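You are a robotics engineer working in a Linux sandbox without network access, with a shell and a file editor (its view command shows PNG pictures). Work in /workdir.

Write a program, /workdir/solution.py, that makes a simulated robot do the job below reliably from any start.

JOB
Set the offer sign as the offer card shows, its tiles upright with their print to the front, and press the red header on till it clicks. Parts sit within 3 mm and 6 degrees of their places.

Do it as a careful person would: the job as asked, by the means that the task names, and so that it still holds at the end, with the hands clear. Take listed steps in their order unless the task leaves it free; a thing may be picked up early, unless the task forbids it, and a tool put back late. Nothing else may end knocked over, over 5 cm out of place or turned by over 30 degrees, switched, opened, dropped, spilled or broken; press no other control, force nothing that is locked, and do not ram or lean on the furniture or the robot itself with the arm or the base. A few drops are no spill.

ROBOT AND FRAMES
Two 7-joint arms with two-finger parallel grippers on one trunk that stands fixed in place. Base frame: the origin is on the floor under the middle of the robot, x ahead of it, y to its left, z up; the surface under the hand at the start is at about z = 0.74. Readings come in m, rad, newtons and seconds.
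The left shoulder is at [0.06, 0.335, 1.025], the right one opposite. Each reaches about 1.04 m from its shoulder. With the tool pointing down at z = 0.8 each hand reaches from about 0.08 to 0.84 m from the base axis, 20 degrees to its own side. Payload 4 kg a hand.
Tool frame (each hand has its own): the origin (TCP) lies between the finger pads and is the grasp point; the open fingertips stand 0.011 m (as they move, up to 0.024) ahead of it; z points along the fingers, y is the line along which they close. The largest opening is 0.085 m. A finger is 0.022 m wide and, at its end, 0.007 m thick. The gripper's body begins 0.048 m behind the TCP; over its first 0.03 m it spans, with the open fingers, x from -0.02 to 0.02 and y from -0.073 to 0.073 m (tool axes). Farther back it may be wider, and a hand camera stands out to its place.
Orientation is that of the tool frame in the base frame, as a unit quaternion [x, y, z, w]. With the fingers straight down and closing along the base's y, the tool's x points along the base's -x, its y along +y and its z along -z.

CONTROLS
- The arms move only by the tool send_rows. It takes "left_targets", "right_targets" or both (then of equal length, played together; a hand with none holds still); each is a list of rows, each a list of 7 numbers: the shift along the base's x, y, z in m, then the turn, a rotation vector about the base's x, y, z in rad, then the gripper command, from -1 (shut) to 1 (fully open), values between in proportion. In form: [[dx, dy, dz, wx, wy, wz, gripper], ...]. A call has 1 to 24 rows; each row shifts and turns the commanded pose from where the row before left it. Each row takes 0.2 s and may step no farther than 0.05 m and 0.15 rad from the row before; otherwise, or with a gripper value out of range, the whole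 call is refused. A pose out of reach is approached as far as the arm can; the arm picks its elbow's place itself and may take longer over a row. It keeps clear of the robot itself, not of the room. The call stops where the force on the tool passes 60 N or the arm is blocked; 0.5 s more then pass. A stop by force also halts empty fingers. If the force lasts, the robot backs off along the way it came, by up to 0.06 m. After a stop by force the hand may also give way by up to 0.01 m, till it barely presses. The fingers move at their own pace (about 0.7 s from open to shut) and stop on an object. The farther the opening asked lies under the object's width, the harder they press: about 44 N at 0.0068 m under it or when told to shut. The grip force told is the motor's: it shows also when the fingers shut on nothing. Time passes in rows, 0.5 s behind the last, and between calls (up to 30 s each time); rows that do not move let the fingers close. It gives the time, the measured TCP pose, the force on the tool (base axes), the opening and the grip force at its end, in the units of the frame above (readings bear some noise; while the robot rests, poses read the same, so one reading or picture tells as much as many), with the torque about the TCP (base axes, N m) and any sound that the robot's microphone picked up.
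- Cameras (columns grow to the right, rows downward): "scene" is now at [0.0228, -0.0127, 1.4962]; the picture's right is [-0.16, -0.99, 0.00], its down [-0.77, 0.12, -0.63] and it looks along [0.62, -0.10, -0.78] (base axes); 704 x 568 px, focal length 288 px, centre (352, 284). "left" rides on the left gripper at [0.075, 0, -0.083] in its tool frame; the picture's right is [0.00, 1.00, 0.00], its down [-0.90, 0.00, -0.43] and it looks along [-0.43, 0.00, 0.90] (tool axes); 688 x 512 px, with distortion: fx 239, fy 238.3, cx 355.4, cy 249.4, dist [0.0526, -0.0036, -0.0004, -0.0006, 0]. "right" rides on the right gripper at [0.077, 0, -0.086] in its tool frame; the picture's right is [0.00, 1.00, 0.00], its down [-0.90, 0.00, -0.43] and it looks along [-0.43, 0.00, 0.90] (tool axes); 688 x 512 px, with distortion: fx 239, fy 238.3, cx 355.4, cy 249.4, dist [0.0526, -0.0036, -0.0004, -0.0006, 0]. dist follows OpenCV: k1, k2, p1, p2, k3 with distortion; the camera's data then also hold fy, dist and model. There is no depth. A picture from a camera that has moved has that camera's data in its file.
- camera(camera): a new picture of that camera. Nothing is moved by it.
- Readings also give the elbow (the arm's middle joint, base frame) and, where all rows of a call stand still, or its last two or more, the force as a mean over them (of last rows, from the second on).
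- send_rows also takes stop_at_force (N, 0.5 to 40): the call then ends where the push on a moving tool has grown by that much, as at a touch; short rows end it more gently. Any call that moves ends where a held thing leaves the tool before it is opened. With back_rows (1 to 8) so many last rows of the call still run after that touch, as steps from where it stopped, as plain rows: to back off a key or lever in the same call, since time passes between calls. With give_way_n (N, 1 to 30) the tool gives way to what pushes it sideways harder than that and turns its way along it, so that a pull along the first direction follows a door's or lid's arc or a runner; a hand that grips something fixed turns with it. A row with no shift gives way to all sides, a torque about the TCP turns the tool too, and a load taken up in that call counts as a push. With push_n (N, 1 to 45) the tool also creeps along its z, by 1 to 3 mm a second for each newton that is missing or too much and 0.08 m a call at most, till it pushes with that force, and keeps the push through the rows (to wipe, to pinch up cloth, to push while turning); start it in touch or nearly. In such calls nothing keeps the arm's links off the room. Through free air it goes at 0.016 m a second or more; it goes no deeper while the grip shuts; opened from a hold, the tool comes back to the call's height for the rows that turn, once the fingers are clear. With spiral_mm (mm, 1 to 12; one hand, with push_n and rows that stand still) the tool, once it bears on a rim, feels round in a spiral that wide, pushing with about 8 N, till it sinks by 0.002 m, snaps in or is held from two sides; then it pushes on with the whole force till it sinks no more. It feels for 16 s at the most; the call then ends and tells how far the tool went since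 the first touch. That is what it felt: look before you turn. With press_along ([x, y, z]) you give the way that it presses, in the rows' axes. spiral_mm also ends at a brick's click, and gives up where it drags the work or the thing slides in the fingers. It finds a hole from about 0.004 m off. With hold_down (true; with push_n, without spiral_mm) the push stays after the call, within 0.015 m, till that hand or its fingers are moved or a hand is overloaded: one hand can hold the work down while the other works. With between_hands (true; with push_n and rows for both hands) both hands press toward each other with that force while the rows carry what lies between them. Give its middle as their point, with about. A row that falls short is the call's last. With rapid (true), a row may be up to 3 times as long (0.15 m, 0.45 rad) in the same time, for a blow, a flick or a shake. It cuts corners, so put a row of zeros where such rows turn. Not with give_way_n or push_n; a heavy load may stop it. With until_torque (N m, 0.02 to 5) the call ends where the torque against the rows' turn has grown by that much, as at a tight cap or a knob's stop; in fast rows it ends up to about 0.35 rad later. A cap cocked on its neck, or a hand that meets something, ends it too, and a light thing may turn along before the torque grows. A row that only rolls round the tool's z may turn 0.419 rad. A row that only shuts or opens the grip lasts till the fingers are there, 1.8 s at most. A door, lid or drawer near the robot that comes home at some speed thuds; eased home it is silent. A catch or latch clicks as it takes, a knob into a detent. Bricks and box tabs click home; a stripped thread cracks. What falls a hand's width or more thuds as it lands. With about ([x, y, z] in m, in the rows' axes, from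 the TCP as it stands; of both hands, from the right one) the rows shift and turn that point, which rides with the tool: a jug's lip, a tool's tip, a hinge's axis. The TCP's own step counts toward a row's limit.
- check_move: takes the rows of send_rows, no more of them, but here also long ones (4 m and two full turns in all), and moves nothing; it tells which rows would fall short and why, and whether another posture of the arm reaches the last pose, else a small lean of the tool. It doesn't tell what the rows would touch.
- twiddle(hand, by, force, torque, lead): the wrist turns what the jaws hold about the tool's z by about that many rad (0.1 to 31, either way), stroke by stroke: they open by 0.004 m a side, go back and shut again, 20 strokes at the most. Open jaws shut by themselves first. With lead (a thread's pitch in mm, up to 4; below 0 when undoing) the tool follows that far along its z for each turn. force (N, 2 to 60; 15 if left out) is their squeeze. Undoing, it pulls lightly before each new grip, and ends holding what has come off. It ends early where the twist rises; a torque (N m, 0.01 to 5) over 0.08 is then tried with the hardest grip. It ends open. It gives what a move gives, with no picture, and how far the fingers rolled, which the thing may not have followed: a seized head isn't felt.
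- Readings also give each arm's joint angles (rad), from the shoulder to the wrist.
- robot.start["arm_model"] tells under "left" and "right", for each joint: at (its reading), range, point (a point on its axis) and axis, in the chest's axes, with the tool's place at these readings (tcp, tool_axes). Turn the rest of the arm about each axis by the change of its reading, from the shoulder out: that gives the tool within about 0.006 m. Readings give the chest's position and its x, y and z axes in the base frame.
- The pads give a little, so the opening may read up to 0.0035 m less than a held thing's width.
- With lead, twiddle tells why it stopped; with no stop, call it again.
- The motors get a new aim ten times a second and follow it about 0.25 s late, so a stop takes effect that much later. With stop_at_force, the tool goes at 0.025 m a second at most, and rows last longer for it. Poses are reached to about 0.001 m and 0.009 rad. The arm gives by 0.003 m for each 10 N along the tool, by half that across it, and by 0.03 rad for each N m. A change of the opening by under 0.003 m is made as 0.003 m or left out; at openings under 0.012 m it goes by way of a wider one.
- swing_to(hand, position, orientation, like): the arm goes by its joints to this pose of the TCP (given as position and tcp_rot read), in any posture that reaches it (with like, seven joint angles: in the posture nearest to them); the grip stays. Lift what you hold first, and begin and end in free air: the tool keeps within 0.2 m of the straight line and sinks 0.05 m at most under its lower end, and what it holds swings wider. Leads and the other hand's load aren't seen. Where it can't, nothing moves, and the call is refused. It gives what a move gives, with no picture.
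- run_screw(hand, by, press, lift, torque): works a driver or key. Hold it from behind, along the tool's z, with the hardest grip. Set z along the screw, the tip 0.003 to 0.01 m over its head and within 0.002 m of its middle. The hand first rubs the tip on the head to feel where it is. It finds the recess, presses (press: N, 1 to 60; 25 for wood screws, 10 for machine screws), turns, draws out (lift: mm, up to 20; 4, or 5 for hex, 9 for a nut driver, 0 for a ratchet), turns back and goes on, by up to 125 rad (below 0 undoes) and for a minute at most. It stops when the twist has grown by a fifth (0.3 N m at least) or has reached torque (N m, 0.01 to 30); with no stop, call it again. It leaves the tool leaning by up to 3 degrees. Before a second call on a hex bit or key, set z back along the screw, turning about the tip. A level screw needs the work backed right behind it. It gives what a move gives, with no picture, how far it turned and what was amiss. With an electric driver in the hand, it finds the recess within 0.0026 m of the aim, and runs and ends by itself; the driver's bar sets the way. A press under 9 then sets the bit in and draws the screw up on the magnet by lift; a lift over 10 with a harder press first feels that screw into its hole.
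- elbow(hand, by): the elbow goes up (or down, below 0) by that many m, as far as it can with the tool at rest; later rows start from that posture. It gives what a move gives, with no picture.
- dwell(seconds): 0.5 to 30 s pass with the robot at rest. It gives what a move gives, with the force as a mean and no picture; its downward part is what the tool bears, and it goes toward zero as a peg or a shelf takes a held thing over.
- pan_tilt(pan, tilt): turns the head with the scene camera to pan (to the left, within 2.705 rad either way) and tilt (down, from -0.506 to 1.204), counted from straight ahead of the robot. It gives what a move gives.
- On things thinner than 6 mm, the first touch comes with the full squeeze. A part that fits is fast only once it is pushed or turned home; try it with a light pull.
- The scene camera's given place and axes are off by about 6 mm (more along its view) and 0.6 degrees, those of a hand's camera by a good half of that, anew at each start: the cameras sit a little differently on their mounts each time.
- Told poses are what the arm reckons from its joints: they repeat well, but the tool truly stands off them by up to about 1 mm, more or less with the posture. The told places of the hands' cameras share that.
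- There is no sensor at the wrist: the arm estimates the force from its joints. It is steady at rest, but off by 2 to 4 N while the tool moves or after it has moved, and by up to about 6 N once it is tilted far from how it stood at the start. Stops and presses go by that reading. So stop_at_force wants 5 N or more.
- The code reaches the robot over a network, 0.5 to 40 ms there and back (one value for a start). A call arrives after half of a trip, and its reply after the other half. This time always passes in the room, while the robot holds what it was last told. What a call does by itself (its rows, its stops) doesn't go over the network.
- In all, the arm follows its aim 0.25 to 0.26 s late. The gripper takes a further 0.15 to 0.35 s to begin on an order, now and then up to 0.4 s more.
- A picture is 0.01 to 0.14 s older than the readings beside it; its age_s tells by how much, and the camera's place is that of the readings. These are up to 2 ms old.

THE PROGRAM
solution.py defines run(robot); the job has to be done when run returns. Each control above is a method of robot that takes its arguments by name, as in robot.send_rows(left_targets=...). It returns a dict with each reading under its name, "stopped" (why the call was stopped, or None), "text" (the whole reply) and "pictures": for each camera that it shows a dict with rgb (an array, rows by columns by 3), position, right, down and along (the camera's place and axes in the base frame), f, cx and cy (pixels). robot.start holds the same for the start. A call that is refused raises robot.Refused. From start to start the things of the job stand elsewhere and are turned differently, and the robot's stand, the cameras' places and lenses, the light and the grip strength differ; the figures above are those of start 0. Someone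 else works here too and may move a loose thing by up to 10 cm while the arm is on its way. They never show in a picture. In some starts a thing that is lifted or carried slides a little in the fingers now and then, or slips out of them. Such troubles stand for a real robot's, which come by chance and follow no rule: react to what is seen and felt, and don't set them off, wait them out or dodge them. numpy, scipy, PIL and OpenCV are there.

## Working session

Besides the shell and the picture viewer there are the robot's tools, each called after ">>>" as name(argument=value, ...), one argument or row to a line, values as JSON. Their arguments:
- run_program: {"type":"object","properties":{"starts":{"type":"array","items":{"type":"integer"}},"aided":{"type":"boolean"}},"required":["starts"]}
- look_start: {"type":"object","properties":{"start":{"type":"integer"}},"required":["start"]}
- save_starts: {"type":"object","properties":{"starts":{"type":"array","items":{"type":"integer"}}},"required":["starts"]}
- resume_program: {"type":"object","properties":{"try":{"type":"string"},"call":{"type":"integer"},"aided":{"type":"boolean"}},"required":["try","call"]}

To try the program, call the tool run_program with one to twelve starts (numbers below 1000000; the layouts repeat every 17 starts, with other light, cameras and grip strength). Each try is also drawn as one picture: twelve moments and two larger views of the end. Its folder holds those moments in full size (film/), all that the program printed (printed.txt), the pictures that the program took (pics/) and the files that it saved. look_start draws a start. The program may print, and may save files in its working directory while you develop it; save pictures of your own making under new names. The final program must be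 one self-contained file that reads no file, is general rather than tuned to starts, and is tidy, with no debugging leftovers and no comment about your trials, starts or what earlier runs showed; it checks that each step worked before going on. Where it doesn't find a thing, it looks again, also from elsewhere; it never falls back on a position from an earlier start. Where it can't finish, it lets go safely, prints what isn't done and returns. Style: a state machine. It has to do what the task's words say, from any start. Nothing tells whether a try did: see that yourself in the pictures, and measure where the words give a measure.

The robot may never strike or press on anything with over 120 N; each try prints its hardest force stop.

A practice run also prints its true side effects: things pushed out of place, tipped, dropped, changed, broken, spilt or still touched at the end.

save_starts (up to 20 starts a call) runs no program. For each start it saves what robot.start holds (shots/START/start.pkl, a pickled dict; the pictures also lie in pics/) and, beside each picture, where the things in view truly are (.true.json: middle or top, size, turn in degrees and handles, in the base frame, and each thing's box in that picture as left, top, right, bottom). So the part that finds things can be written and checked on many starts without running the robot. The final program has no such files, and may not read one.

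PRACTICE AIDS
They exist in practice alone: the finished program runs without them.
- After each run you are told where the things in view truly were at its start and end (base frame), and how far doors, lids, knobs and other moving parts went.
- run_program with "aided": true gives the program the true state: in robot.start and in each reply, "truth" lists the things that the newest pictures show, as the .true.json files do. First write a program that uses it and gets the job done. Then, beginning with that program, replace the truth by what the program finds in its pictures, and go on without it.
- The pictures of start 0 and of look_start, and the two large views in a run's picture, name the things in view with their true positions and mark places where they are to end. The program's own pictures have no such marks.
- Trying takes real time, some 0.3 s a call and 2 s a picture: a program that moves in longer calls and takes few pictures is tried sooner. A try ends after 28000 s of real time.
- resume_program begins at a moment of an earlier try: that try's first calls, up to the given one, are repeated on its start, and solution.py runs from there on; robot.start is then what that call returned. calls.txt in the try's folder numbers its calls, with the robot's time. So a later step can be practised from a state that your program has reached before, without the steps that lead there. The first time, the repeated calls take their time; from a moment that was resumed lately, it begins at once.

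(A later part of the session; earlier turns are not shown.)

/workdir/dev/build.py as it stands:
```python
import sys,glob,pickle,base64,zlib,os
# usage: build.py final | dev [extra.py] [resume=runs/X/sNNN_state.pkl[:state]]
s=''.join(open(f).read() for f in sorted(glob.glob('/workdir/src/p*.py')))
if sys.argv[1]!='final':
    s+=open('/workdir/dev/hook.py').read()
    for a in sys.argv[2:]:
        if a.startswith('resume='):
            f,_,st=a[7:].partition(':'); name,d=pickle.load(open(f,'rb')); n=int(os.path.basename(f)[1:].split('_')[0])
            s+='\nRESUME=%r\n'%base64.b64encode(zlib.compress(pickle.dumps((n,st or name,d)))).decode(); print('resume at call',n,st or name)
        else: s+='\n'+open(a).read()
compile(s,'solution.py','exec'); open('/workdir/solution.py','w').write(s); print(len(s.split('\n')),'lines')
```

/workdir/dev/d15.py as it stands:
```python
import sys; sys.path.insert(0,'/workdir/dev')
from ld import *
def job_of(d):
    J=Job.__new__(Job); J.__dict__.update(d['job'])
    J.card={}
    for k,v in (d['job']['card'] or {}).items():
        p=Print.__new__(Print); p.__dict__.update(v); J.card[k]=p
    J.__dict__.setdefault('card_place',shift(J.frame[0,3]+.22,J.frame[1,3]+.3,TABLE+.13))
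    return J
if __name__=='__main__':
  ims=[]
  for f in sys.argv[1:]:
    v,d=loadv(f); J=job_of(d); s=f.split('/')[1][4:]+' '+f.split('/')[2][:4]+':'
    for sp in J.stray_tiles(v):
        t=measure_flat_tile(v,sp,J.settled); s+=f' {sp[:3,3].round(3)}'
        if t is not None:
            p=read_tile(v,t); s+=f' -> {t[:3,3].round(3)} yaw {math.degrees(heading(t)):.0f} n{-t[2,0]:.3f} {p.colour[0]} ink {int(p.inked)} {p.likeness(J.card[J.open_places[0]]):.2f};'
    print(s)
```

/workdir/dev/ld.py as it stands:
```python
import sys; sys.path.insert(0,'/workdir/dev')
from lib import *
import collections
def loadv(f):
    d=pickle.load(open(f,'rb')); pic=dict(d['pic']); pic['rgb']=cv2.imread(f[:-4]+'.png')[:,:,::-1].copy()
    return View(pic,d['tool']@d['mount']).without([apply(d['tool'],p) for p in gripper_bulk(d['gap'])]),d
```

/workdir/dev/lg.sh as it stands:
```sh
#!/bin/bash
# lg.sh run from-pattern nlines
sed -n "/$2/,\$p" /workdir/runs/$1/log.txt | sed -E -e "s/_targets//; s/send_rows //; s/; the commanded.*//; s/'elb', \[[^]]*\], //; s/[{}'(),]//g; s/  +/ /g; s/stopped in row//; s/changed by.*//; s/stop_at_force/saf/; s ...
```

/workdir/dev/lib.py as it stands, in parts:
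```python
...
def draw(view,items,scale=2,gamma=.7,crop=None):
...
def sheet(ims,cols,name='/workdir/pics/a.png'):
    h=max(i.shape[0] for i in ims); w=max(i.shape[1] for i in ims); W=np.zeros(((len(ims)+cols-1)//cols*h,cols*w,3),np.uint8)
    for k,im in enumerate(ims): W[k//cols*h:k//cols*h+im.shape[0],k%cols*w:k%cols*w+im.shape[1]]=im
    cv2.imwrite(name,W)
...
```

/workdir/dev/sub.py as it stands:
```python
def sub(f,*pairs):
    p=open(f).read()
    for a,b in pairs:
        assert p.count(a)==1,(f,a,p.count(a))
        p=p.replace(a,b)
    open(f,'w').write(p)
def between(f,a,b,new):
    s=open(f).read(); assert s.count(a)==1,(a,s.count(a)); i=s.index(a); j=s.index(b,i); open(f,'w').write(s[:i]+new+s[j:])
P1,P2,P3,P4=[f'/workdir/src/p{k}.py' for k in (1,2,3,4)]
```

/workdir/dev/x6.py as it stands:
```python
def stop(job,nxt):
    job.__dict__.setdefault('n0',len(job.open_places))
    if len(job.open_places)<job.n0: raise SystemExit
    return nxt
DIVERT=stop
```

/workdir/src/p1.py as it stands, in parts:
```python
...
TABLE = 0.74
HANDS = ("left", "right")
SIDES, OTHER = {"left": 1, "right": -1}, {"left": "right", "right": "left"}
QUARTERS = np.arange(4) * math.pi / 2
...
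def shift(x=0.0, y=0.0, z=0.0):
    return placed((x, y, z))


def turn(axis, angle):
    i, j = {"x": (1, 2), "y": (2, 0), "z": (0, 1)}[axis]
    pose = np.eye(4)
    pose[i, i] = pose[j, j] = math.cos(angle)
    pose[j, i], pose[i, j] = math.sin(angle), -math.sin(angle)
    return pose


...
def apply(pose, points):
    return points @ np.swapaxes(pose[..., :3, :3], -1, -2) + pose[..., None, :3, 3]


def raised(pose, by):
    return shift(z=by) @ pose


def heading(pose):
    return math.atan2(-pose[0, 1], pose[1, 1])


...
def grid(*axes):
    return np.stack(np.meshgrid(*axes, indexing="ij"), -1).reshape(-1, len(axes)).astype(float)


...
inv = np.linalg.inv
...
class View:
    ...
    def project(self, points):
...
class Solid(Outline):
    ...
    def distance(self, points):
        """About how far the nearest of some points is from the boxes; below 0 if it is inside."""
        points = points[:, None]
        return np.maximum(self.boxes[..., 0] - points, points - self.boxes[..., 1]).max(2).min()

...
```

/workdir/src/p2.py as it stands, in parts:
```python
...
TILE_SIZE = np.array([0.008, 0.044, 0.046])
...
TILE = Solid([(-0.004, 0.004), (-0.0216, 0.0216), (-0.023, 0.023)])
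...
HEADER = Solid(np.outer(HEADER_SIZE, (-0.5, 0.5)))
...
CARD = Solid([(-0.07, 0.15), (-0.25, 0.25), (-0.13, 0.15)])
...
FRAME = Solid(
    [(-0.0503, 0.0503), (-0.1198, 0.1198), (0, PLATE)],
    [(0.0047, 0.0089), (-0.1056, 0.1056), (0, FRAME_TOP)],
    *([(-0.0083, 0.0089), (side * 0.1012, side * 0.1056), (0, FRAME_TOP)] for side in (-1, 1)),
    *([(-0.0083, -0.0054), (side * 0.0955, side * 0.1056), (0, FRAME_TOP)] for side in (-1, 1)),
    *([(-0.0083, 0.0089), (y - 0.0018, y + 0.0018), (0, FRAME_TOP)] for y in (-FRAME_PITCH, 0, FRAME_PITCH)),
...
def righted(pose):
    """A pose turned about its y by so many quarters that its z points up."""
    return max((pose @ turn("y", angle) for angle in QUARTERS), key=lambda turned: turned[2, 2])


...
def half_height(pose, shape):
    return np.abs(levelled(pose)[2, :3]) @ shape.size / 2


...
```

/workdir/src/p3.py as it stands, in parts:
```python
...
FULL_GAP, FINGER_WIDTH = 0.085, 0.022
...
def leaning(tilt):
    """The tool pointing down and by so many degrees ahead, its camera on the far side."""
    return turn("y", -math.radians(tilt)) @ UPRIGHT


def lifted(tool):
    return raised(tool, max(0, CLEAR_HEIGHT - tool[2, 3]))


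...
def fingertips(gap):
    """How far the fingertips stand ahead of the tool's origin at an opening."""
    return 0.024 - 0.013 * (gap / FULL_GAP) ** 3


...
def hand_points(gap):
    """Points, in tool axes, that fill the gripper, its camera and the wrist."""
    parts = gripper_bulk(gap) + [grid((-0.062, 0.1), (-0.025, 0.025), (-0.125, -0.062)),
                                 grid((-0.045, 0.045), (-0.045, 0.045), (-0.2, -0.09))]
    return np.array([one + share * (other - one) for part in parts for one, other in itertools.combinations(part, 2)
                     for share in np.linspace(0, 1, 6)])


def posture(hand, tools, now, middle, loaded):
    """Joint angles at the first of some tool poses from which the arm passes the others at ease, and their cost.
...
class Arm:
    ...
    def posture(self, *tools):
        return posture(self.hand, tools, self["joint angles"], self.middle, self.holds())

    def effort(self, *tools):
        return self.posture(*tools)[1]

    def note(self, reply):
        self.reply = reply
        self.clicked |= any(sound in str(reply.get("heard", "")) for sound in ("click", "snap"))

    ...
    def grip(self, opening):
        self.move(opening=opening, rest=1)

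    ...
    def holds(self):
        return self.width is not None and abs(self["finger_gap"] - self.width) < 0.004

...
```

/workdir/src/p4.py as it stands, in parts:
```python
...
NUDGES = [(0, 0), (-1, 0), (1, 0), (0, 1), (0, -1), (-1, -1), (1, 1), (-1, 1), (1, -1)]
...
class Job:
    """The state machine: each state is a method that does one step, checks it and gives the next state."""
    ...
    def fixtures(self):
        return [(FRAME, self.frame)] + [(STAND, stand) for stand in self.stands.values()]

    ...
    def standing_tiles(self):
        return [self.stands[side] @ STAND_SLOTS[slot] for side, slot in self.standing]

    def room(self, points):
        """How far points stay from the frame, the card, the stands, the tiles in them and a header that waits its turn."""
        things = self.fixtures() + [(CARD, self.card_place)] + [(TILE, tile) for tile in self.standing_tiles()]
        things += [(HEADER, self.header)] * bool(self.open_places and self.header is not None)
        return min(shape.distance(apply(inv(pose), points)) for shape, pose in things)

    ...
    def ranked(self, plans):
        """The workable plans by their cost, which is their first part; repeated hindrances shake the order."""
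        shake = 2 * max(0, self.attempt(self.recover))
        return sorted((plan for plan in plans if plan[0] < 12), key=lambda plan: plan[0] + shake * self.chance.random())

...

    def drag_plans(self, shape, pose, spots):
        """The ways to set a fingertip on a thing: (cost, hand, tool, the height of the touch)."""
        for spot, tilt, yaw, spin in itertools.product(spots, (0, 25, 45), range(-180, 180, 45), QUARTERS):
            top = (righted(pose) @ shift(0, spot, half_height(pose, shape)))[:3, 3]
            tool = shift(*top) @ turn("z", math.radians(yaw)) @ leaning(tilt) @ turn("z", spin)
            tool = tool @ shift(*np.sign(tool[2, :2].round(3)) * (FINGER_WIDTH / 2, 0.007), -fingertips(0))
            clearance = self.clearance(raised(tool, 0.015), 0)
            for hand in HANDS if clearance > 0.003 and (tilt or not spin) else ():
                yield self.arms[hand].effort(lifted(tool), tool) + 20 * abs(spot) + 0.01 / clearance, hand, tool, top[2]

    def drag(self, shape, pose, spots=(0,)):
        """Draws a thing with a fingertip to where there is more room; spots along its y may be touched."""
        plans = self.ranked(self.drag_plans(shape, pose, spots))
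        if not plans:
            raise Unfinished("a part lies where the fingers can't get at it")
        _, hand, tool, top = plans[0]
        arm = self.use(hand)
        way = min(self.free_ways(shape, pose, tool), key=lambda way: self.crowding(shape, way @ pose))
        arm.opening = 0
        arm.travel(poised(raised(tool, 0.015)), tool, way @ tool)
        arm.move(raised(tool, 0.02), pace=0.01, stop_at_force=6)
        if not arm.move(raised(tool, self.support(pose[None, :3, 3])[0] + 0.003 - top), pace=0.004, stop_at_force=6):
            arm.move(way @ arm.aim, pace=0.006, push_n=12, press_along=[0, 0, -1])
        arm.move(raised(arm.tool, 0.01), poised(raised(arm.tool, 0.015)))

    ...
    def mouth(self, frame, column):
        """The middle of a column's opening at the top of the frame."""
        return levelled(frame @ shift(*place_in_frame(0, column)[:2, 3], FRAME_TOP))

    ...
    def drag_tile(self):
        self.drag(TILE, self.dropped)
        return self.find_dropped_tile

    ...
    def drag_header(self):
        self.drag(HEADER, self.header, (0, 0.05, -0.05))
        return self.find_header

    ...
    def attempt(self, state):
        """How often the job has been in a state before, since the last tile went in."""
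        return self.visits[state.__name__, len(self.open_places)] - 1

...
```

View /workdir/pics/a.png

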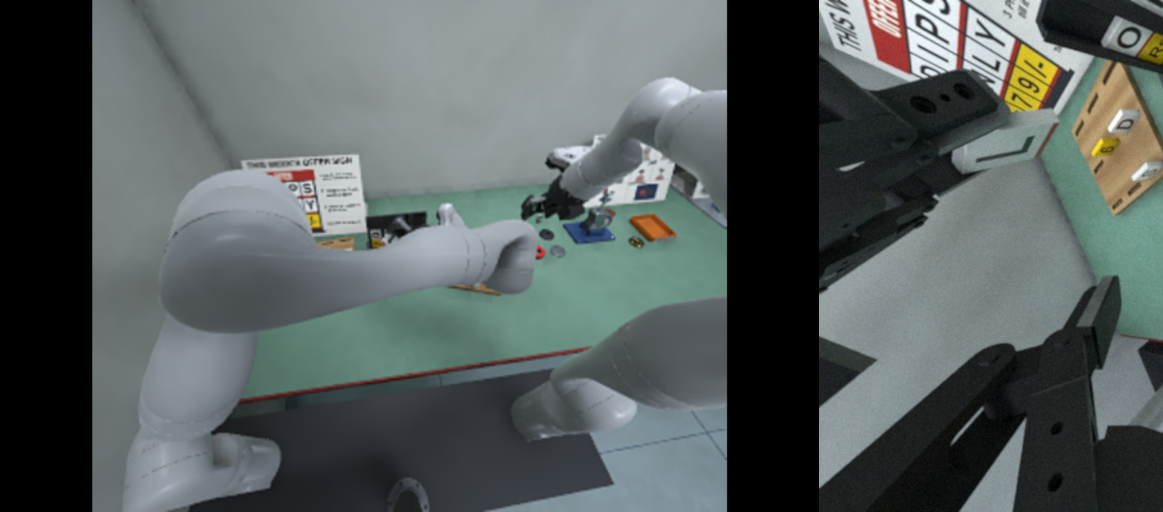

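```bash
cd /workdir && ls runs/*/v*turn_*.pkl | tail -5; cat > dev/d33.py <<'E'
import sys; sys.path.insert(0,'/workdir/dev')
from d15 import *
ims=[]
for f in sys.argv[1:]:
    v,d=loadv(f); o=d['job']['arms'][OTHER[d['hand']]]['aim']
    im=draw(v,[],1,.55)
    for k,part in enumerate([grid((-0.062, 0.1), (-0.025, 0.025), (-0.125, -0.062)),grid((-0.045, 0.045), (-0.045, 0.045), (-0.2, -0.09))]):
        px=v.project(apply(o,part)).astype(int)
        for a in range(8):
            for b in (1,2,4):
                if not a&b: cv2.line(im,tuple(px[a]),tuple(px[a+b]),[(255,0,255),(0,255,255)][k],1)
    ims.append(im[:380,90:600])
sheet(ims,2)
E
python3 dev/d33.py $(ls runs/*/v*turn_header*.pkl | tail -2 | head -1) $(ls runs/*/v*turn_tile*.pkl | tail -2| head -1)
```

```text
runs/021_start4/v273_turn_tile_l.pkl
runs/022_start39/v306_turn_header_r.pkl
runs/022_start39/v308_turn_header_r.pkl
runs/022_start44/v281_turn_header_l.pkl
runs/022_start44/v283_turn_header_l.pkl
```

View /workdir/pics/a.png

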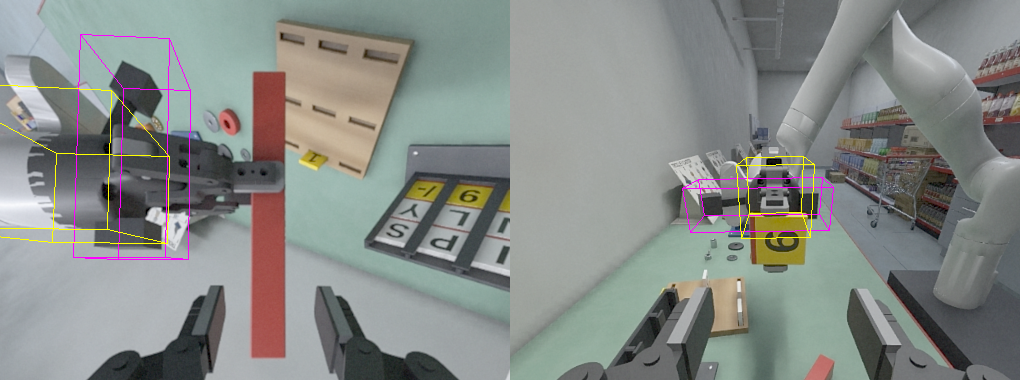

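```bash
cd /workdir && cat > dev/e14.py <<'E'
import sys; sys.path.insert(0,'/workdir/dev')
from sub import *
between(P4,'    def drag_plans(','        plans = self.ranked(self.drag_plans','''    def drag_plans(self, shape, pose, spots):
        """The ways to set a fingertip on a thing: (cost, hand, tool, the height of the touch)."""
        for spot, tilt, yaw, spin in itertools.product(spots, (0, 25, 45), range(-180, 180, 15), QUARTERS):
            top = (righted(pose) @ shift(*spot, half_height(pose, shape)))[:3, 3]
            tool = shift(*top) @ turn("z", math.radians(yaw)) @ leaning(tilt) @ turn("z", spin)
            tool = tool @ shift(*np.sign(tool[2, :2].round(3)) * (FINGER_WIDTH / 2, 0.007), -fingertips(0))
            clearance = self.clearance(raised(tool, 0.015), 0) if tilt or not spin else 0
            for hand in HANDS if clearance > 0.003 else ():
                yield self.arms[hand].effort(lifted(tool), tool) + 20 * math.hypot(*spot) + 0.01 / clearance, hand, tool, top[2]

    def drag(self, shape, pose, spots):
        """Draws a thing with a fingertip, set on one of some spots of its upper face, to where there is more room."""
''')
sub(P4,('self.drag(TILE, self.dropped)','self.drag(TILE, self.dropped, 0.011 * np.array(NUDGES[:5]))'),
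 ('self.drag(HEADER, self.header, (0, 0.05, -0.05))','self.drag(HEADER, self.header, grid([0], (0, 0.05, -0.05)))'))
E
python3 dev/e14.py; tail -3 runs/026_start40/calls.txt | cut -c1-200; grep -n "^25[0-3]" runs/026_start40/calls.txt | cut -c1-160; python3 dev/build.py dev dev/x6.py resume=runs/026_start40/s252_drag_tile.pkl
```

```text
253 420.4 s send_rows
254 428.0 s swing_to
255 428.9 s send_rows
250:250 416.2 s swing_to
251:251 417.1 s send_rows
252:252 417.2 s camera
253:253 420.4 s send_rows
resume at call 252 drag_tile
1708 lines
```

>>> resume_program(
  try="026_start40",
  call=252,
)

```text
start 40: the program ran to its end; ended at 430 s after 4 calls; force stops 0; side effects: none; picture: runs/028_start40/film.png
truly, at the start (base frame, m): letter n tile middle [0.578, 0.383, 0.769], turned -99.0 degrees; figure seven tile middle [0.567, 0.314, 0.769], turned -99.0 degrees; letter s tile middle [0.556, 0.245, 0.769], turned -99.0 degrees; stroke tile middle [0.662, 0.37, 0.769], turned -99.0 degrees; letter d tile middle [0.64, 0.232, 0.769], turned -99.0 degrees; letter l tile middle [0.746, 0.357, 0.769], turned -99.0 degrees; letter p tile middle [0.638, -0.169, 0.769], turned -88.0 degrees; letter y tile middle [0.641, -0.239, 0.769], turned -88.0 degrees; rupee tile middle [0.644, -0.309, 0.769], turned -88.0 degrees; letter i tile middle [0.723, -0.166, 0.769], turned -88.0 degrees; figure nine tile middle [0.726, -0.236, 0.769], turned -88.0 degrees; letter o tile middle [0.729, -0.306, 0.769], turned -88.0 degrees; red sign header middle [0.538, 0.025, 0.759], turned -68.0 degrees
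truly, at the end (base frame, m): letter n tile middle [0.67, 0.066, 0.831], turned -90.0 degrees; figure seven tile middle [0.67, 0.066, 0.785], turned -90.0 degrees; letter s tile middle [0.556, 0.245, 0.769], turned -99.0 degrees; stroke tile middle [0.67, -0.036, 0.785], turned -90.0 degrees; letter d tile middle [0.64, 0.232, 0.769], turned -99.0 degrees; letter l tile middle [0.729, 0.062, 0.75], turned -96.0 degrees; letter p tile middle [0.638, -0.169, 0.769], turned -88.0 degrees; letter y tile middle [0.641, -0.239, 0.769], turned -88.0 degrees; rupee tile middle [0.67, 0.117, 0.785], turned -90.0 degrees; letter i tile middle [0.723, -0.166, 0.769], turned -88.0 degrees; figure nine tile middle [0.67, 0.015, 0.785], turned -90.0 degrees; letter o tile middle [0.67, 0.117, 0.831], turned -90.0 degrees; red sign header middle [0.538, 0.025, 0.759], turned -68.0 degrees; figure six tile middle [0.651, 0.301, 0.769], turned -99.0 degrees; tile stand middle [0.651, 0.301, 0.748], turned -99.0 degrees; red bumper middle [0.57, -0.49, 0.751], turned -90.0 degrees
Not done: 6 of the tiles and the header couldn't be set (a part lies where the fingers can't get at it).
t 430.1 calls 256 elb 0.3261 cpu 4
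```

```bash
cd /workdir && cat > dev/d27.py <<'E'
import sys; sys.path.insert(0,'/workdir/dev')
from d15 import *
v,d=loadv(sorted(glob.glob('runs/026_start40/v*.pkl'))[-1])
J=job_of(d); J.__dict__.update({k:x for k,x in pickle.load(open('runs/026_start40/s252_drag_tile.pkl','rb'))[1].items() if k in('dropped','header','standing')})
T=J.dropped; print(J.frame[:3,3],J.card_place[:3,3],[(s[:2,3],heading(s)) for s in J.stands.values()])
out=[]
for spot,tilt,yaw,spin in itertools.product(0.011*np.array(NUDGES[:5]),(0,12,25,35,45),range(-180,180,15),QUARTERS):
    top=(righted(T)@shift(*spot,half_height(T,TILE)))[:3,3]
    tool=shift(*top)@turn('z',math.radians(yaw))@leaning(tilt)@turn('z',spin); tool=tool@shift(*np.sign(tool[2,:2].round(3))*(FINGER_WIDTH/2,.007),-fingertips(0))
    e=min(posture(h,[lifted(tool),tool],np.zeros(7),J.frame[1,3],0)[1] for h in HANDS)
    if e>1e3: continue
    pts=apply(raised(tool,.015)@shift(z=-.002),hand_points(0))
    cs=[s.distance(apply(inv(p),pts)) for s,p in J.fixtures()+[(CARD,J.card_place)]]+[min(TILE.distance(apply(inv(p),pts)) for p in J.standing_tiles()),pts[:,2].min()-TABLE]
    out.append((min(cs),spot,tilt,yaw,round(math.degrees(spin)),np.round(cs,3),round(e,1)))
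for o in sorted(out,key=lambda o:-o[0])[:12]: print(*o)
print()
for o in sorted(out,key=lambda o:-o[5][0])[:12]: print(*o)
E
python3 dev/d27.py
```

```text
[0.6677 0.0414 0.74  ] [0.8877 0.3414 0.87  ] [(array([0.6486, 0.3012]), -0.1537970350478655), (array([ 0.7248, -0.2362]), 0.03521114485847973)]
0.001453347516296069 [0.011 0.   ] 45 90 270 [0.001 0.107 0.068 0.049 0.064 0.02 ] 3.1
0.0007670937443060768 [0.    0.011] 35 -90 180 [0.001 0.032 0.19  0.011 0.001 0.027] 1.6
0.0007576457057234722 [0.    0.011] 35 -90 0 [0.001 0.054 0.168 0.011 0.028 0.027] 1.6
0.0005997619036939485 [0.    0.011] 45 90 0 [0.001 0.095 0.075 0.046 0.074 0.027] 2.3
0.0004874765196793713 [ 0.    -0.011] 45 90 270 [0.    0.119 0.059 0.061 0.062 0.022] 2.0
0.0002567531159599363 [ 0.    -0.011] 25 -90 90 [0.    0.064 0.157 0.029 0.045 0.024] 2.8
0.000148851155036352 [ 0.    -0.011] 45 -90 90 [0.    0.036 0.173 0.029 0.015 0.022] 1.2
0.0001421362401864152 [ 0.    -0.011] 35 -90 90 [0.    0.05  0.17  0.029 0.025 0.023] 1.9
6.204828652587452e-05 [0.    0.011] 45 90 180 [0.    0.095 0.048 0.046 0.047 0.027] 2.4
4.926327585516588e-05 [-0.011  0.   ] 45 -90 90 [0.    0.035 0.185 0.039 0.006 0.025] 0.8
4.926327585516588e-05 [-0.011  0.   ] 45 -90 270 [0.    0.035 0.185 0.001 0.006 0.025] 0.4
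-7.198847434907981e-05 [-0.011  0.   ] 35 90 90 [-0.     0.106  0.078  0.052  0.086  0.025] 2.4

0.001453347516296069 [0.011 0.   ] 45 90 270 [0.001 0.107 0.068 0.049 0.064 0.02 ] 3.1
0.0007576457057234722 [0.    0.011] 35 -90 0 [0.001 0.054 0.168 0.011 0.028 0.027] 1.6
0.0007670937443060768 [0.    0.011] 35 -90 180 [0.001 0.032 0.19  0.011 0.001 0.027] 1.6
0.0005997619036939485 [0.    0.011] 45 90 0 [0.001 0.095 0.075 0.046 0.074 0.027] 2.3
-0.00025474070439204625 [0. 0.] 12 0 0 [-0.     0.08   0.122  0.004  0.07   0.027] 1.8
-0.00037062498590160597 [0. 0.] 12 0 180 [-0.     0.079  0.122  0.037  0.069  0.027] 2.4
-0.00041073283845725374 [0. 0.] 25 -90 0 [-0.     0.069  0.138  0.012  0.045  0.027] 2.3
-0.000380448903546363 [0. 0.] 35 -90 0 [-0.     0.054  0.158  0.012  0.032  0.027] 1.6
-0.010030059268949565 [0. 0.] 35 -90 270 [-0.     0.045  0.181 -0.01   0.025  0.023] 1.4
-0.0003514036748047764 [0. 0.] 45 -90 0 [-0.     0.037  0.182  0.012  0.019  0.027] 1.1
-0.00041766727061699066 [-0.011  0.   ] 25 -90 90 [-0.     0.059  0.17   0.039  0.04   0.027] 2.2
-0.00041766727061699066 [-0.011  0.   ] 25 -90 270 [-0.     0.059  0.17   0.001  0.04   0.027] 1.6
```

```bash
cd /workdir && sed -i 's/0.011 \* np.array(NUDGES\[:5\])/0.018 * np.array(NUDGES[:5])/' src/p4.py && python3 dev/build.py dev dev/x6.py resume=runs/026_start40/s252_drag_tile.pkl
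```

```text
resume at call 252 drag_tile
1708 lines
```

>>> resume_program(
  try="026_start40",
  call=252,
)

```text
start 40: the program ran to its end; ended at 431 s after 4 calls; force stops 0; side effects: none; picture: runs/029_start40/film.png
truly, at the start (base frame, m): letter n tile middle [0.578, 0.383, 0.769], turned -99.0 degrees; figure seven tile middle [0.567, 0.314, 0.769], turned -99.0 degrees; letter s tile middle [0.556, 0.245, 0.769], turned -99.0 degrees; stroke tile middle [0.662, 0.37, 0.769], turned -99.0 degrees; letter d tile middle [0.64, 0.232, 0.769], turned -99.0 degrees; letter l tile middle [0.746, 0.357, 0.769], turned -99.0 degrees; letter p tile middle [0.638, -0.169, 0.769], turned -88.0 degrees; letter y tile middle [0.641, -0.239, 0.769], turned -88.0 degrees; rupee tile middle [0.644, -0.309, 0.769], turned -88.0 degrees; letter i tile middle [0.723, -0.166, 0.769], turned -88.0 degrees; figure nine tile middle [0.726, -0.236, 0.769], turned -88.0 degrees; letter o tile middle [0.729, -0.306, 0.769], turned -88.0 degrees; red sign header middle [0.538, 0.025, 0.759], turned -68.0 degrees
truly, at the end (base frame, m): letter n tile middle [0.67, 0.066, 0.831], turned -90.0 degrees; figure seven tile middle [0.67, 0.066, 0.785], turned -90.0 degrees; letter s tile middle [0.556, 0.245, 0.769], turned -99.0 degrees; stroke tile middle [0.67, -0.036, 0.785], turned -90.0 degrees; letter d tile middle [0.64, 0.232, 0.769], turned -99.0 degrees; letter l tile middle [0.729, 0.062, 0.75], turned -96.0 degrees; letter p tile middle [0.638, -0.169, 0.769], turned -88.0 degrees; letter y tile middle [0.641, -0.239, 0.769], turned -88.0 degrees; rupee tile middle [0.67, 0.117, 0.785], turned -90.0 degrees; letter i tile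 middle [0.723, -0.166, 0.769], turned -88.0 degrees; figure nine tile middle [0.67, 0.015, 0.785], turned -90.0 degrees; letter o tile middle [0.67, 0.117, 0.831], turned -90.0 degrees; red sign header middle [0.538, 0.025, 0.759], turned -68.0 degrees; figure six tile middle [0.651, 0.301, 0.769], turned -99.0 degrees; tile stand middle [0.651, 0.301, 0.748], turned -99.0 degrees; red bumper middle [0.57, -0.49, 0.751], turned -90.0 degrees
Not done: 6 of the tiles and the header couldn't be set (a part lies where the fingers can't get at it).
t 430.6 calls 256 elb 0.3259 cpu 4
```

```bash
cd /workdir && sed -i 's/0.011\*np.array(NUDGES/0.018*np.array(NUDGES/' dev/d27.py && cat >> dev/d27.py <<'E'
print(T.round(2), righted(T).round(2))
c,spot,tilt,yaw,spin=max(out,key=lambda o:o[0])[:5]
top=(righted(T)@shift(*spot,half_height(T,TILE)))[:3,3]
tool=shift(*top)@turn('z',math.radians(yaw))@leaning(tilt)@turn('z',math.radians(spin)); tool=tool@shift(*np.sign(tool[2,:2].round(3))*(FINGER_WIDTH/2,.007),-fingertips(0))
P=hand_points(0); pts=apply(inv(J.frame)@raised(tool,.015),P); dd=np.array([FRAME.distance(p[None]) for p in pts]); print(top,P[dd.argsort()[:3]],pts[dd.argsort()[:3]])
E
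python3 dev/d27.py | (head -5; echo; tail -14)
```

```text
[0.6677 0.0414 0.74  ] [0.8877 0.3414 0.87  ] [(array([0.6486, 0.3012]), -0.1537970350478655), (array([ 0.7248, -0.2362]), 0.03521114485847973)]
0.001315848210899936 [0.    0.018] 45 90 180 [0.001 0.088 0.055 0.045 0.054 0.027] 2.6
0.001191394198223136 [0.018 0.   ] 45 -90 90 [0.001 0.029 0.181 0.01  0.007 0.019] 2.2
0.0011911661372356625 [ 0.    -0.018] 45 90 270 [0.001 0.126 0.052 0.065 0.06  0.022] 1.8
0.0011560170682245654 [0.018 0.   ] 35 -90 90 [0.001 0.045 0.179 0.01  0.022 0.02 ] 3.0
```

```bash
cd /workdir && python3 dev/d27.py > /tmp/o.txt 2>&1; tail -14 /tmp/o.txt
```

```text
0.0011911661372356625 [ 0.    -0.018] 45 90 270 [0.001 0.126 0.052 0.065 0.06  0.022] 1.8
-0.00025474070439204625 [0. 0.] 12 0 0 [-0.     0.08   0.122  0.004  0.07   0.027] 1.8
[[-0.2   0.1   0.97  0.73]
 [ 0.02  0.99 -0.1   0.06]
 [-0.98 -0.   -0.21  0.75]
 [ 0.    0.    0.    1.  ]] [[ 0.97  0.1   0.2   0.73]
 [-0.1   0.99 -0.02  0.06]
 [-0.21 -0.    0.98  0.75]
 [ 0.    0.    0.    1.  ]]
[0.7296 0.0805 0.7522] [[-0.012   0.0604 -0.0582]
 [ 0.017   0.0516 -0.0448]
 [ 0.0054  0.0516 -0.0448]] [[ 0.0014 -0.0028  0.1016]
 [ 0.0102 -0.0139  0.0716]
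 [ 0.0102 -0.0057  0.0798]]
```

```bash
cd /workdir && sed -i 's/^c,spot,tilt,yaw,spin=.*/spot,tilt,yaw,spin=(0.018,0),35,-90,90/' dev/d27.py && python3 dev/d27.py > /tmp/o.txt 2>&1; tail -6 /tmp/o.txt; python3 - <<'E'
import pickle
d=pickle.load(open('/workdir/runs/026_start40/s252_drag_tile.pkl','rb'))[1]; print(d['frame'].round(3))
E
```

```text
 [ 0.    0.    0.    1.  ]]
[0.7453 0.0608 0.7485] [[ 0.0676 -0.025  -0.062 ]
 [ 0.0676 -0.025  -0.0746]
 [ 0.0676 -0.015  -0.062 ]] [[0.0101 0.0424 0.1123]
 [0.0101 0.0497 0.1227]
 [0.0101 0.0506 0.1066]]
[[ 1.    -0.002  0.     0.668]
 [ 0.002  1.     0.     0.041]
 [ 0.     0.     1.     0.74 ]
 [ 0.     0.     0.     1.   ]]
```

```bash
cd /workdir && sed -i 's/(0,12,25,35,45)/(45,48,52)/' dev/d27.py && python3 dev/d27.py > /tmp/o.txt 2>&1; head -6 /tmp/o.txt
```

```text
[0.6677 0.0414 0.74  ] [0.8877 0.3414 0.87  ] [(array([0.6486, 0.3012]), -0.1537970350478655), (array([ 0.7248, -0.2362]), 0.03521114485847973)]
0.006413395955568021 [0.018 0.   ] 48 90 90 [0.006 0.108 0.066 0.055 0.06  0.018] 2.9
0.006399988203742121 [0.018 0.   ] 52 90 90 [0.006 0.109 0.063 0.055 0.054 0.018] 2.5
0.0013182057834205865 [0.    0.018] 48 90 0 [0.001 0.089 0.074 0.045 0.072 0.026] 2.2
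0.001315848210899936 [0.    0.018] 45 90 180 [0.001 0.088 0.055 0.045 0.054 0.027] 2.6
0.0013110016046091934 [0.    0.018] 52 90 0 [0.001 0.09  0.066 0.045 0.06  0.026] 1.9
```

```bash
cd /workdir && sed -i 's/itertools.product(spots, (0, 25, 45)/itertools.product(spots, (0, 25, 48)/' src/p4.py && python3 dev/build.py dev dev/x6.py resume=runs/026_start40/s252_drag_tile.pkl
```

```text
resume at call 252 drag_tile
1708 lines
```

>>> resume_program(
  try="026_start40",
  call=252,
)

```text
start 40: the program ran to its end; ended at 999 s after 338 calls; force stops 0; side effects: none; picture: runs/030_start40/film.png
truly, at the start (base frame, m): letter n tile middle [0.578, 0.383, 0.769], turned -99.0 degrees; figure seven tile middle [0.567, 0.314, 0.769], turned -99.0 degrees; letter s tile middle [0.556, 0.245, 0.769], turned -99.0 degrees; stroke tile middle [0.662, 0.37, 0.769], turned -99.0 degrees; letter d tile middle [0.64, 0.232, 0.769], turned -99.0 degrees; letter l tile middle [0.746, 0.357, 0.769], turned -99.0 degrees; letter p tile middle [0.638, -0.169, 0.769], turned -88.0 degrees; letter y tile middle [0.641, -0.239, 0.769], turned -88.0 degrees; rupee tile middle [0.644, -0.309, 0.769], turned -88.0 degrees; letter i tile middle [0.723, -0.166, 0.769], turned -88.0 degrees; figure nine tile middle [0.726, -0.236, 0.769], turned -88.0 degrees; letter o tile middle [0.729, -0.306, 0.769], turned -88.0 degrees; red sign header middle [0.538, 0.025, 0.759], turned -68.0 degrees
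truly, at the end (base frame, m): letter n tile middle [0.67, 0.066, 0.831], turned -90.0 degrees; figure seven tile middle [0.67, 0.066, 0.785], turned -90.0 degrees; letter s tile middle [0.556, 0.245, 0.769], turned -99.0 degrees; stroke tile middle [0.67, -0.036, 0.785], turned -90.0 degrees; letter d tile middle [0.64, 0.232, 0.769], turned -99.0 degrees; letter l tile middle [0.741, 0.042, 0.748], turned -93.0 degrees; letter p tile middle [0.638, -0.169, 0.769], turned -88.0 degrees; letter y tile middle [0.641, -0.239, 0.769], turned -88.0 degrees; rupee tile middle [0.67, 0.117, 0.785], turned -90.0 degrees; letter i tile middle [0.723, -0.166, 0.769], turned -88.0 degrees; figure nine tile middle [0.67, 0.015, 0.785], turned -90.0 degrees; letter o tile middle [0.67, 0.117, 0.831], turned -90.0 degrees; red sign header middle [0.538, 0.025, 0.759], turned -68.0 degrees; figure six tile middle [0.651, 0.301, 0.769], turned -99.0 degrees; tile stand middle [0.651, 0.301, 0.748], turned -99.0 degrees; red bumper middle [0.57, -0.49, 0.751], turned -90.0 degrees
Not done: 6 of the tiles and the header couldn't be set (a part lies where the fingers can't get at it).
t 999.2 calls 590 elb 0.3669 cpu 32 drag; #263 REC; pick; drag; pick; drag; pick
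```

```bash
cd /workdir && grep -E "^STATE|dropped \[" runs/030_start40/log.txt | cut -c1-100; dev/lg.sh 030_start40 "STATE drag_tile" 16 | cut -c1-170
```

```text
STATE drag_tile after call 253 t 0 open 6
STATE find_dropped_tile after call 262 t 450.9 open 6
    dropped [0.7269 0.0626 0.7483] [ 0.2  -0.02  0.98] True
STATE recover after call 263 t 453.2 open 6
STATE check_tile after call 266 t 464.8 open 6
STATE pick_tile after call 268 t 467.8 open 6
STATE find_dropped_tile after call 273 t 480.9 open 6
    dropped [0.7288 0.0535 0.752 ] [ 0.43 -0.02  0.9 ] True
STATE pick_dropped_tile after call 362 t 608.2 open 6
STATE drag_tile after call 362 t 608.2 open 6
STATE find_dropped_tile after call 371 t 641.1 open 6
    dropped [0.7316 0.0474 0.7508] [0.38 0.01 0.93] True
STATE pick_dropped_tile after call 486 t 807.7 open 6
STATE drag_tile after call 486 t 807.7 open 6
STATE find_dropped_tile after call 495 t 841.7 open 6
    dropped [0.7377 0.0428 0.7471] [ 0.15 -0.01  0.99] True
STATE pick_dropped_tile after call 587 t 984.0 open 6
STATE drag_tile after call 587 t 984.0 open 6
STATE drag_tile after call 253 t 0 open 6
 #254 left: 4 t 423.2 l [0.5602 0.1891 1.0499] F [0.4 -0.9 1.0] gap 0.062 [-0.3 1.3 -0.1] 
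 #255 swing_to t 430.8 l [0.4505 0.382 1.0805] F [3.1 1.4 0.5] gap 0.062 [-0.4 0.9 0.6] 
 #256 left: 2 t 431.7 l [0.4505 0.3819 1.0804] F [3.1 1.5 0.4] gap 0.062 [-0.4 0.9 0.6] 
 #257 swing_to t 438.8 r [0.5601 0.0215 1.0501] F [-1.2 1.7 1.0] gap 0.0568 [-0.9 1.1 0.2] 
 #258 right: 9 t 441.4 r [0.7457 0.0216 0.8377] F [-0.7 0.0 0.7] gap 0.0 [-0.9 1.2 0.2] 
 #259 right: 6 saf: 6 t 444.1 r [0.7449 0.0478 0.7892] F [-0.5 -0.1 0.7] gap 0.0 [-0.9 1.1 0.2] 
 #260 right: 7 saf: 6 t 446.1 r [0.7461 0.0476 0.7724] F [-2.1 1.2 1.2] gap 0.0 [-0.9 1.1 0.2]  7  the force on the tool 
 #261 right: 16 push_n: 12 press_along: [0 0 -1] t 449.8 r [0.7803 -0.0292 0.7605] F [-5.5 5.3 11.5] gap 0.0 [-0.9 1.3 0.1] 
 #262 right: 3 t 450.9 r [0.7803 -0.0627 0.8171] F [-1.5 0.0 0.5] gap 0.0 [-0.8 1.4 0.1] 
STATE find_dropped_tile after call 262 t 450.9 open 6
 #263 right: 11 t 453.2 r [0.7783 -0.062 0.9778] F [-3.5 1.8 -0.2] gap 0.0 [-0.9 1.7 -0.2] 
 dropped [0.7269 0.0626 0.7483] [ 0.2 -0.02 0.98] True
STATE recover after call 263 t 453.2 open 6
 #264 right: 7 t 456.6 r [0.5603 -0.062 1.0495] F [-3.3 0.9 1.4] gap 0.0 [-0.9 1.3 0.3] 
 #265 swing_to t 463.1 r [0.4508 -0.2986 1.0799] F [0.1 1.0 -0.9] gap 0.0 [-0.2 0.9 0.2] 
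```

```bash
cd /workdir && cat > dev/e15.py <<'E'
import sys; sys.path.insert(0,'/workdir/dev')
from sub import *
sub(P4,('''                yield self.arms[hand].effort(lifted(tool), tool) + 20 * math.hypot(*spot) + 0.01 / clearance, hand, tool, top[2]
''','''                cost = 1.5 * any(spot) + abs(math.sin(spin)) + 0.01 / clearance
                yield cost + self.arms[hand].effort(lifted(tool), tool), hand, tool, top[2]
'''))
E
python3 dev/e15.py
cat > dev/x4.py <<'E'
import random
_carry=Job.carry_tile
def carry_tile(self):
    n=12-len(self.open_places); seed=int(self.frame[0,3]*1e7)
    if self.attempt(self.carry_tile)>0 or n not in random.Random(seed).sample(range(12),4) or not self.arm.holds(): return _carry(self)
    arm=self.arm; rng=random.Random(seed+n)
    above=raised(self.mouth(self.frame,self.open_places[0][1]),TILE_SIZE[2]/2+0.016)@inv(self.held); before=shift(-0.1)@above
    goals=[lifted(arm.aim)]+[shift(before[0,3]-arm.aim[0,3])@lifted(arm.aim)]*int(arm.aim[0,3]>before[0,3])+[lifted(before),before,shift(-0.02)@above]
    rows=[]
    for goal in goals:
        way=np.r_[goal[:3,3]-arm.aim[:3,3],Rotation.from_matrix(goal[:3,:3]@arm.aim[:3,:3].T).as_rotvec()]
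        c=max(1,math.ceil(np.linalg.norm(way[:3])/(.025 if goal is goals[-1] else .04)),math.ceil(np.linalg.norm(way[3:])/.11)); rows+=[(way/c).tolist()+[-1]  for _ in range(c)]; arm.aim=goal
    k=rng.randrange(1,len(rows))
    for r in rows[k:]: r[6]=0.6
    rows=rows[:k+4]+[[0]*6+[0.6]]*2
    for i in range(0,len(rows),24): arm.note(self.robot.send_rows(**{arm.hand+'_targets':rows[i:i+24]}))
    arm.aim=arm.tool; arm.opening=0; arm.grip(0)
    self.robot.notes.append(f'DROP{n}')
    return self.recover
carry_tile.__name__='carry_tile'; Job.carry_tile=carry_tile
E
python3 dev/build.py dev dev/x4.py
```

```text
1722 lines
```

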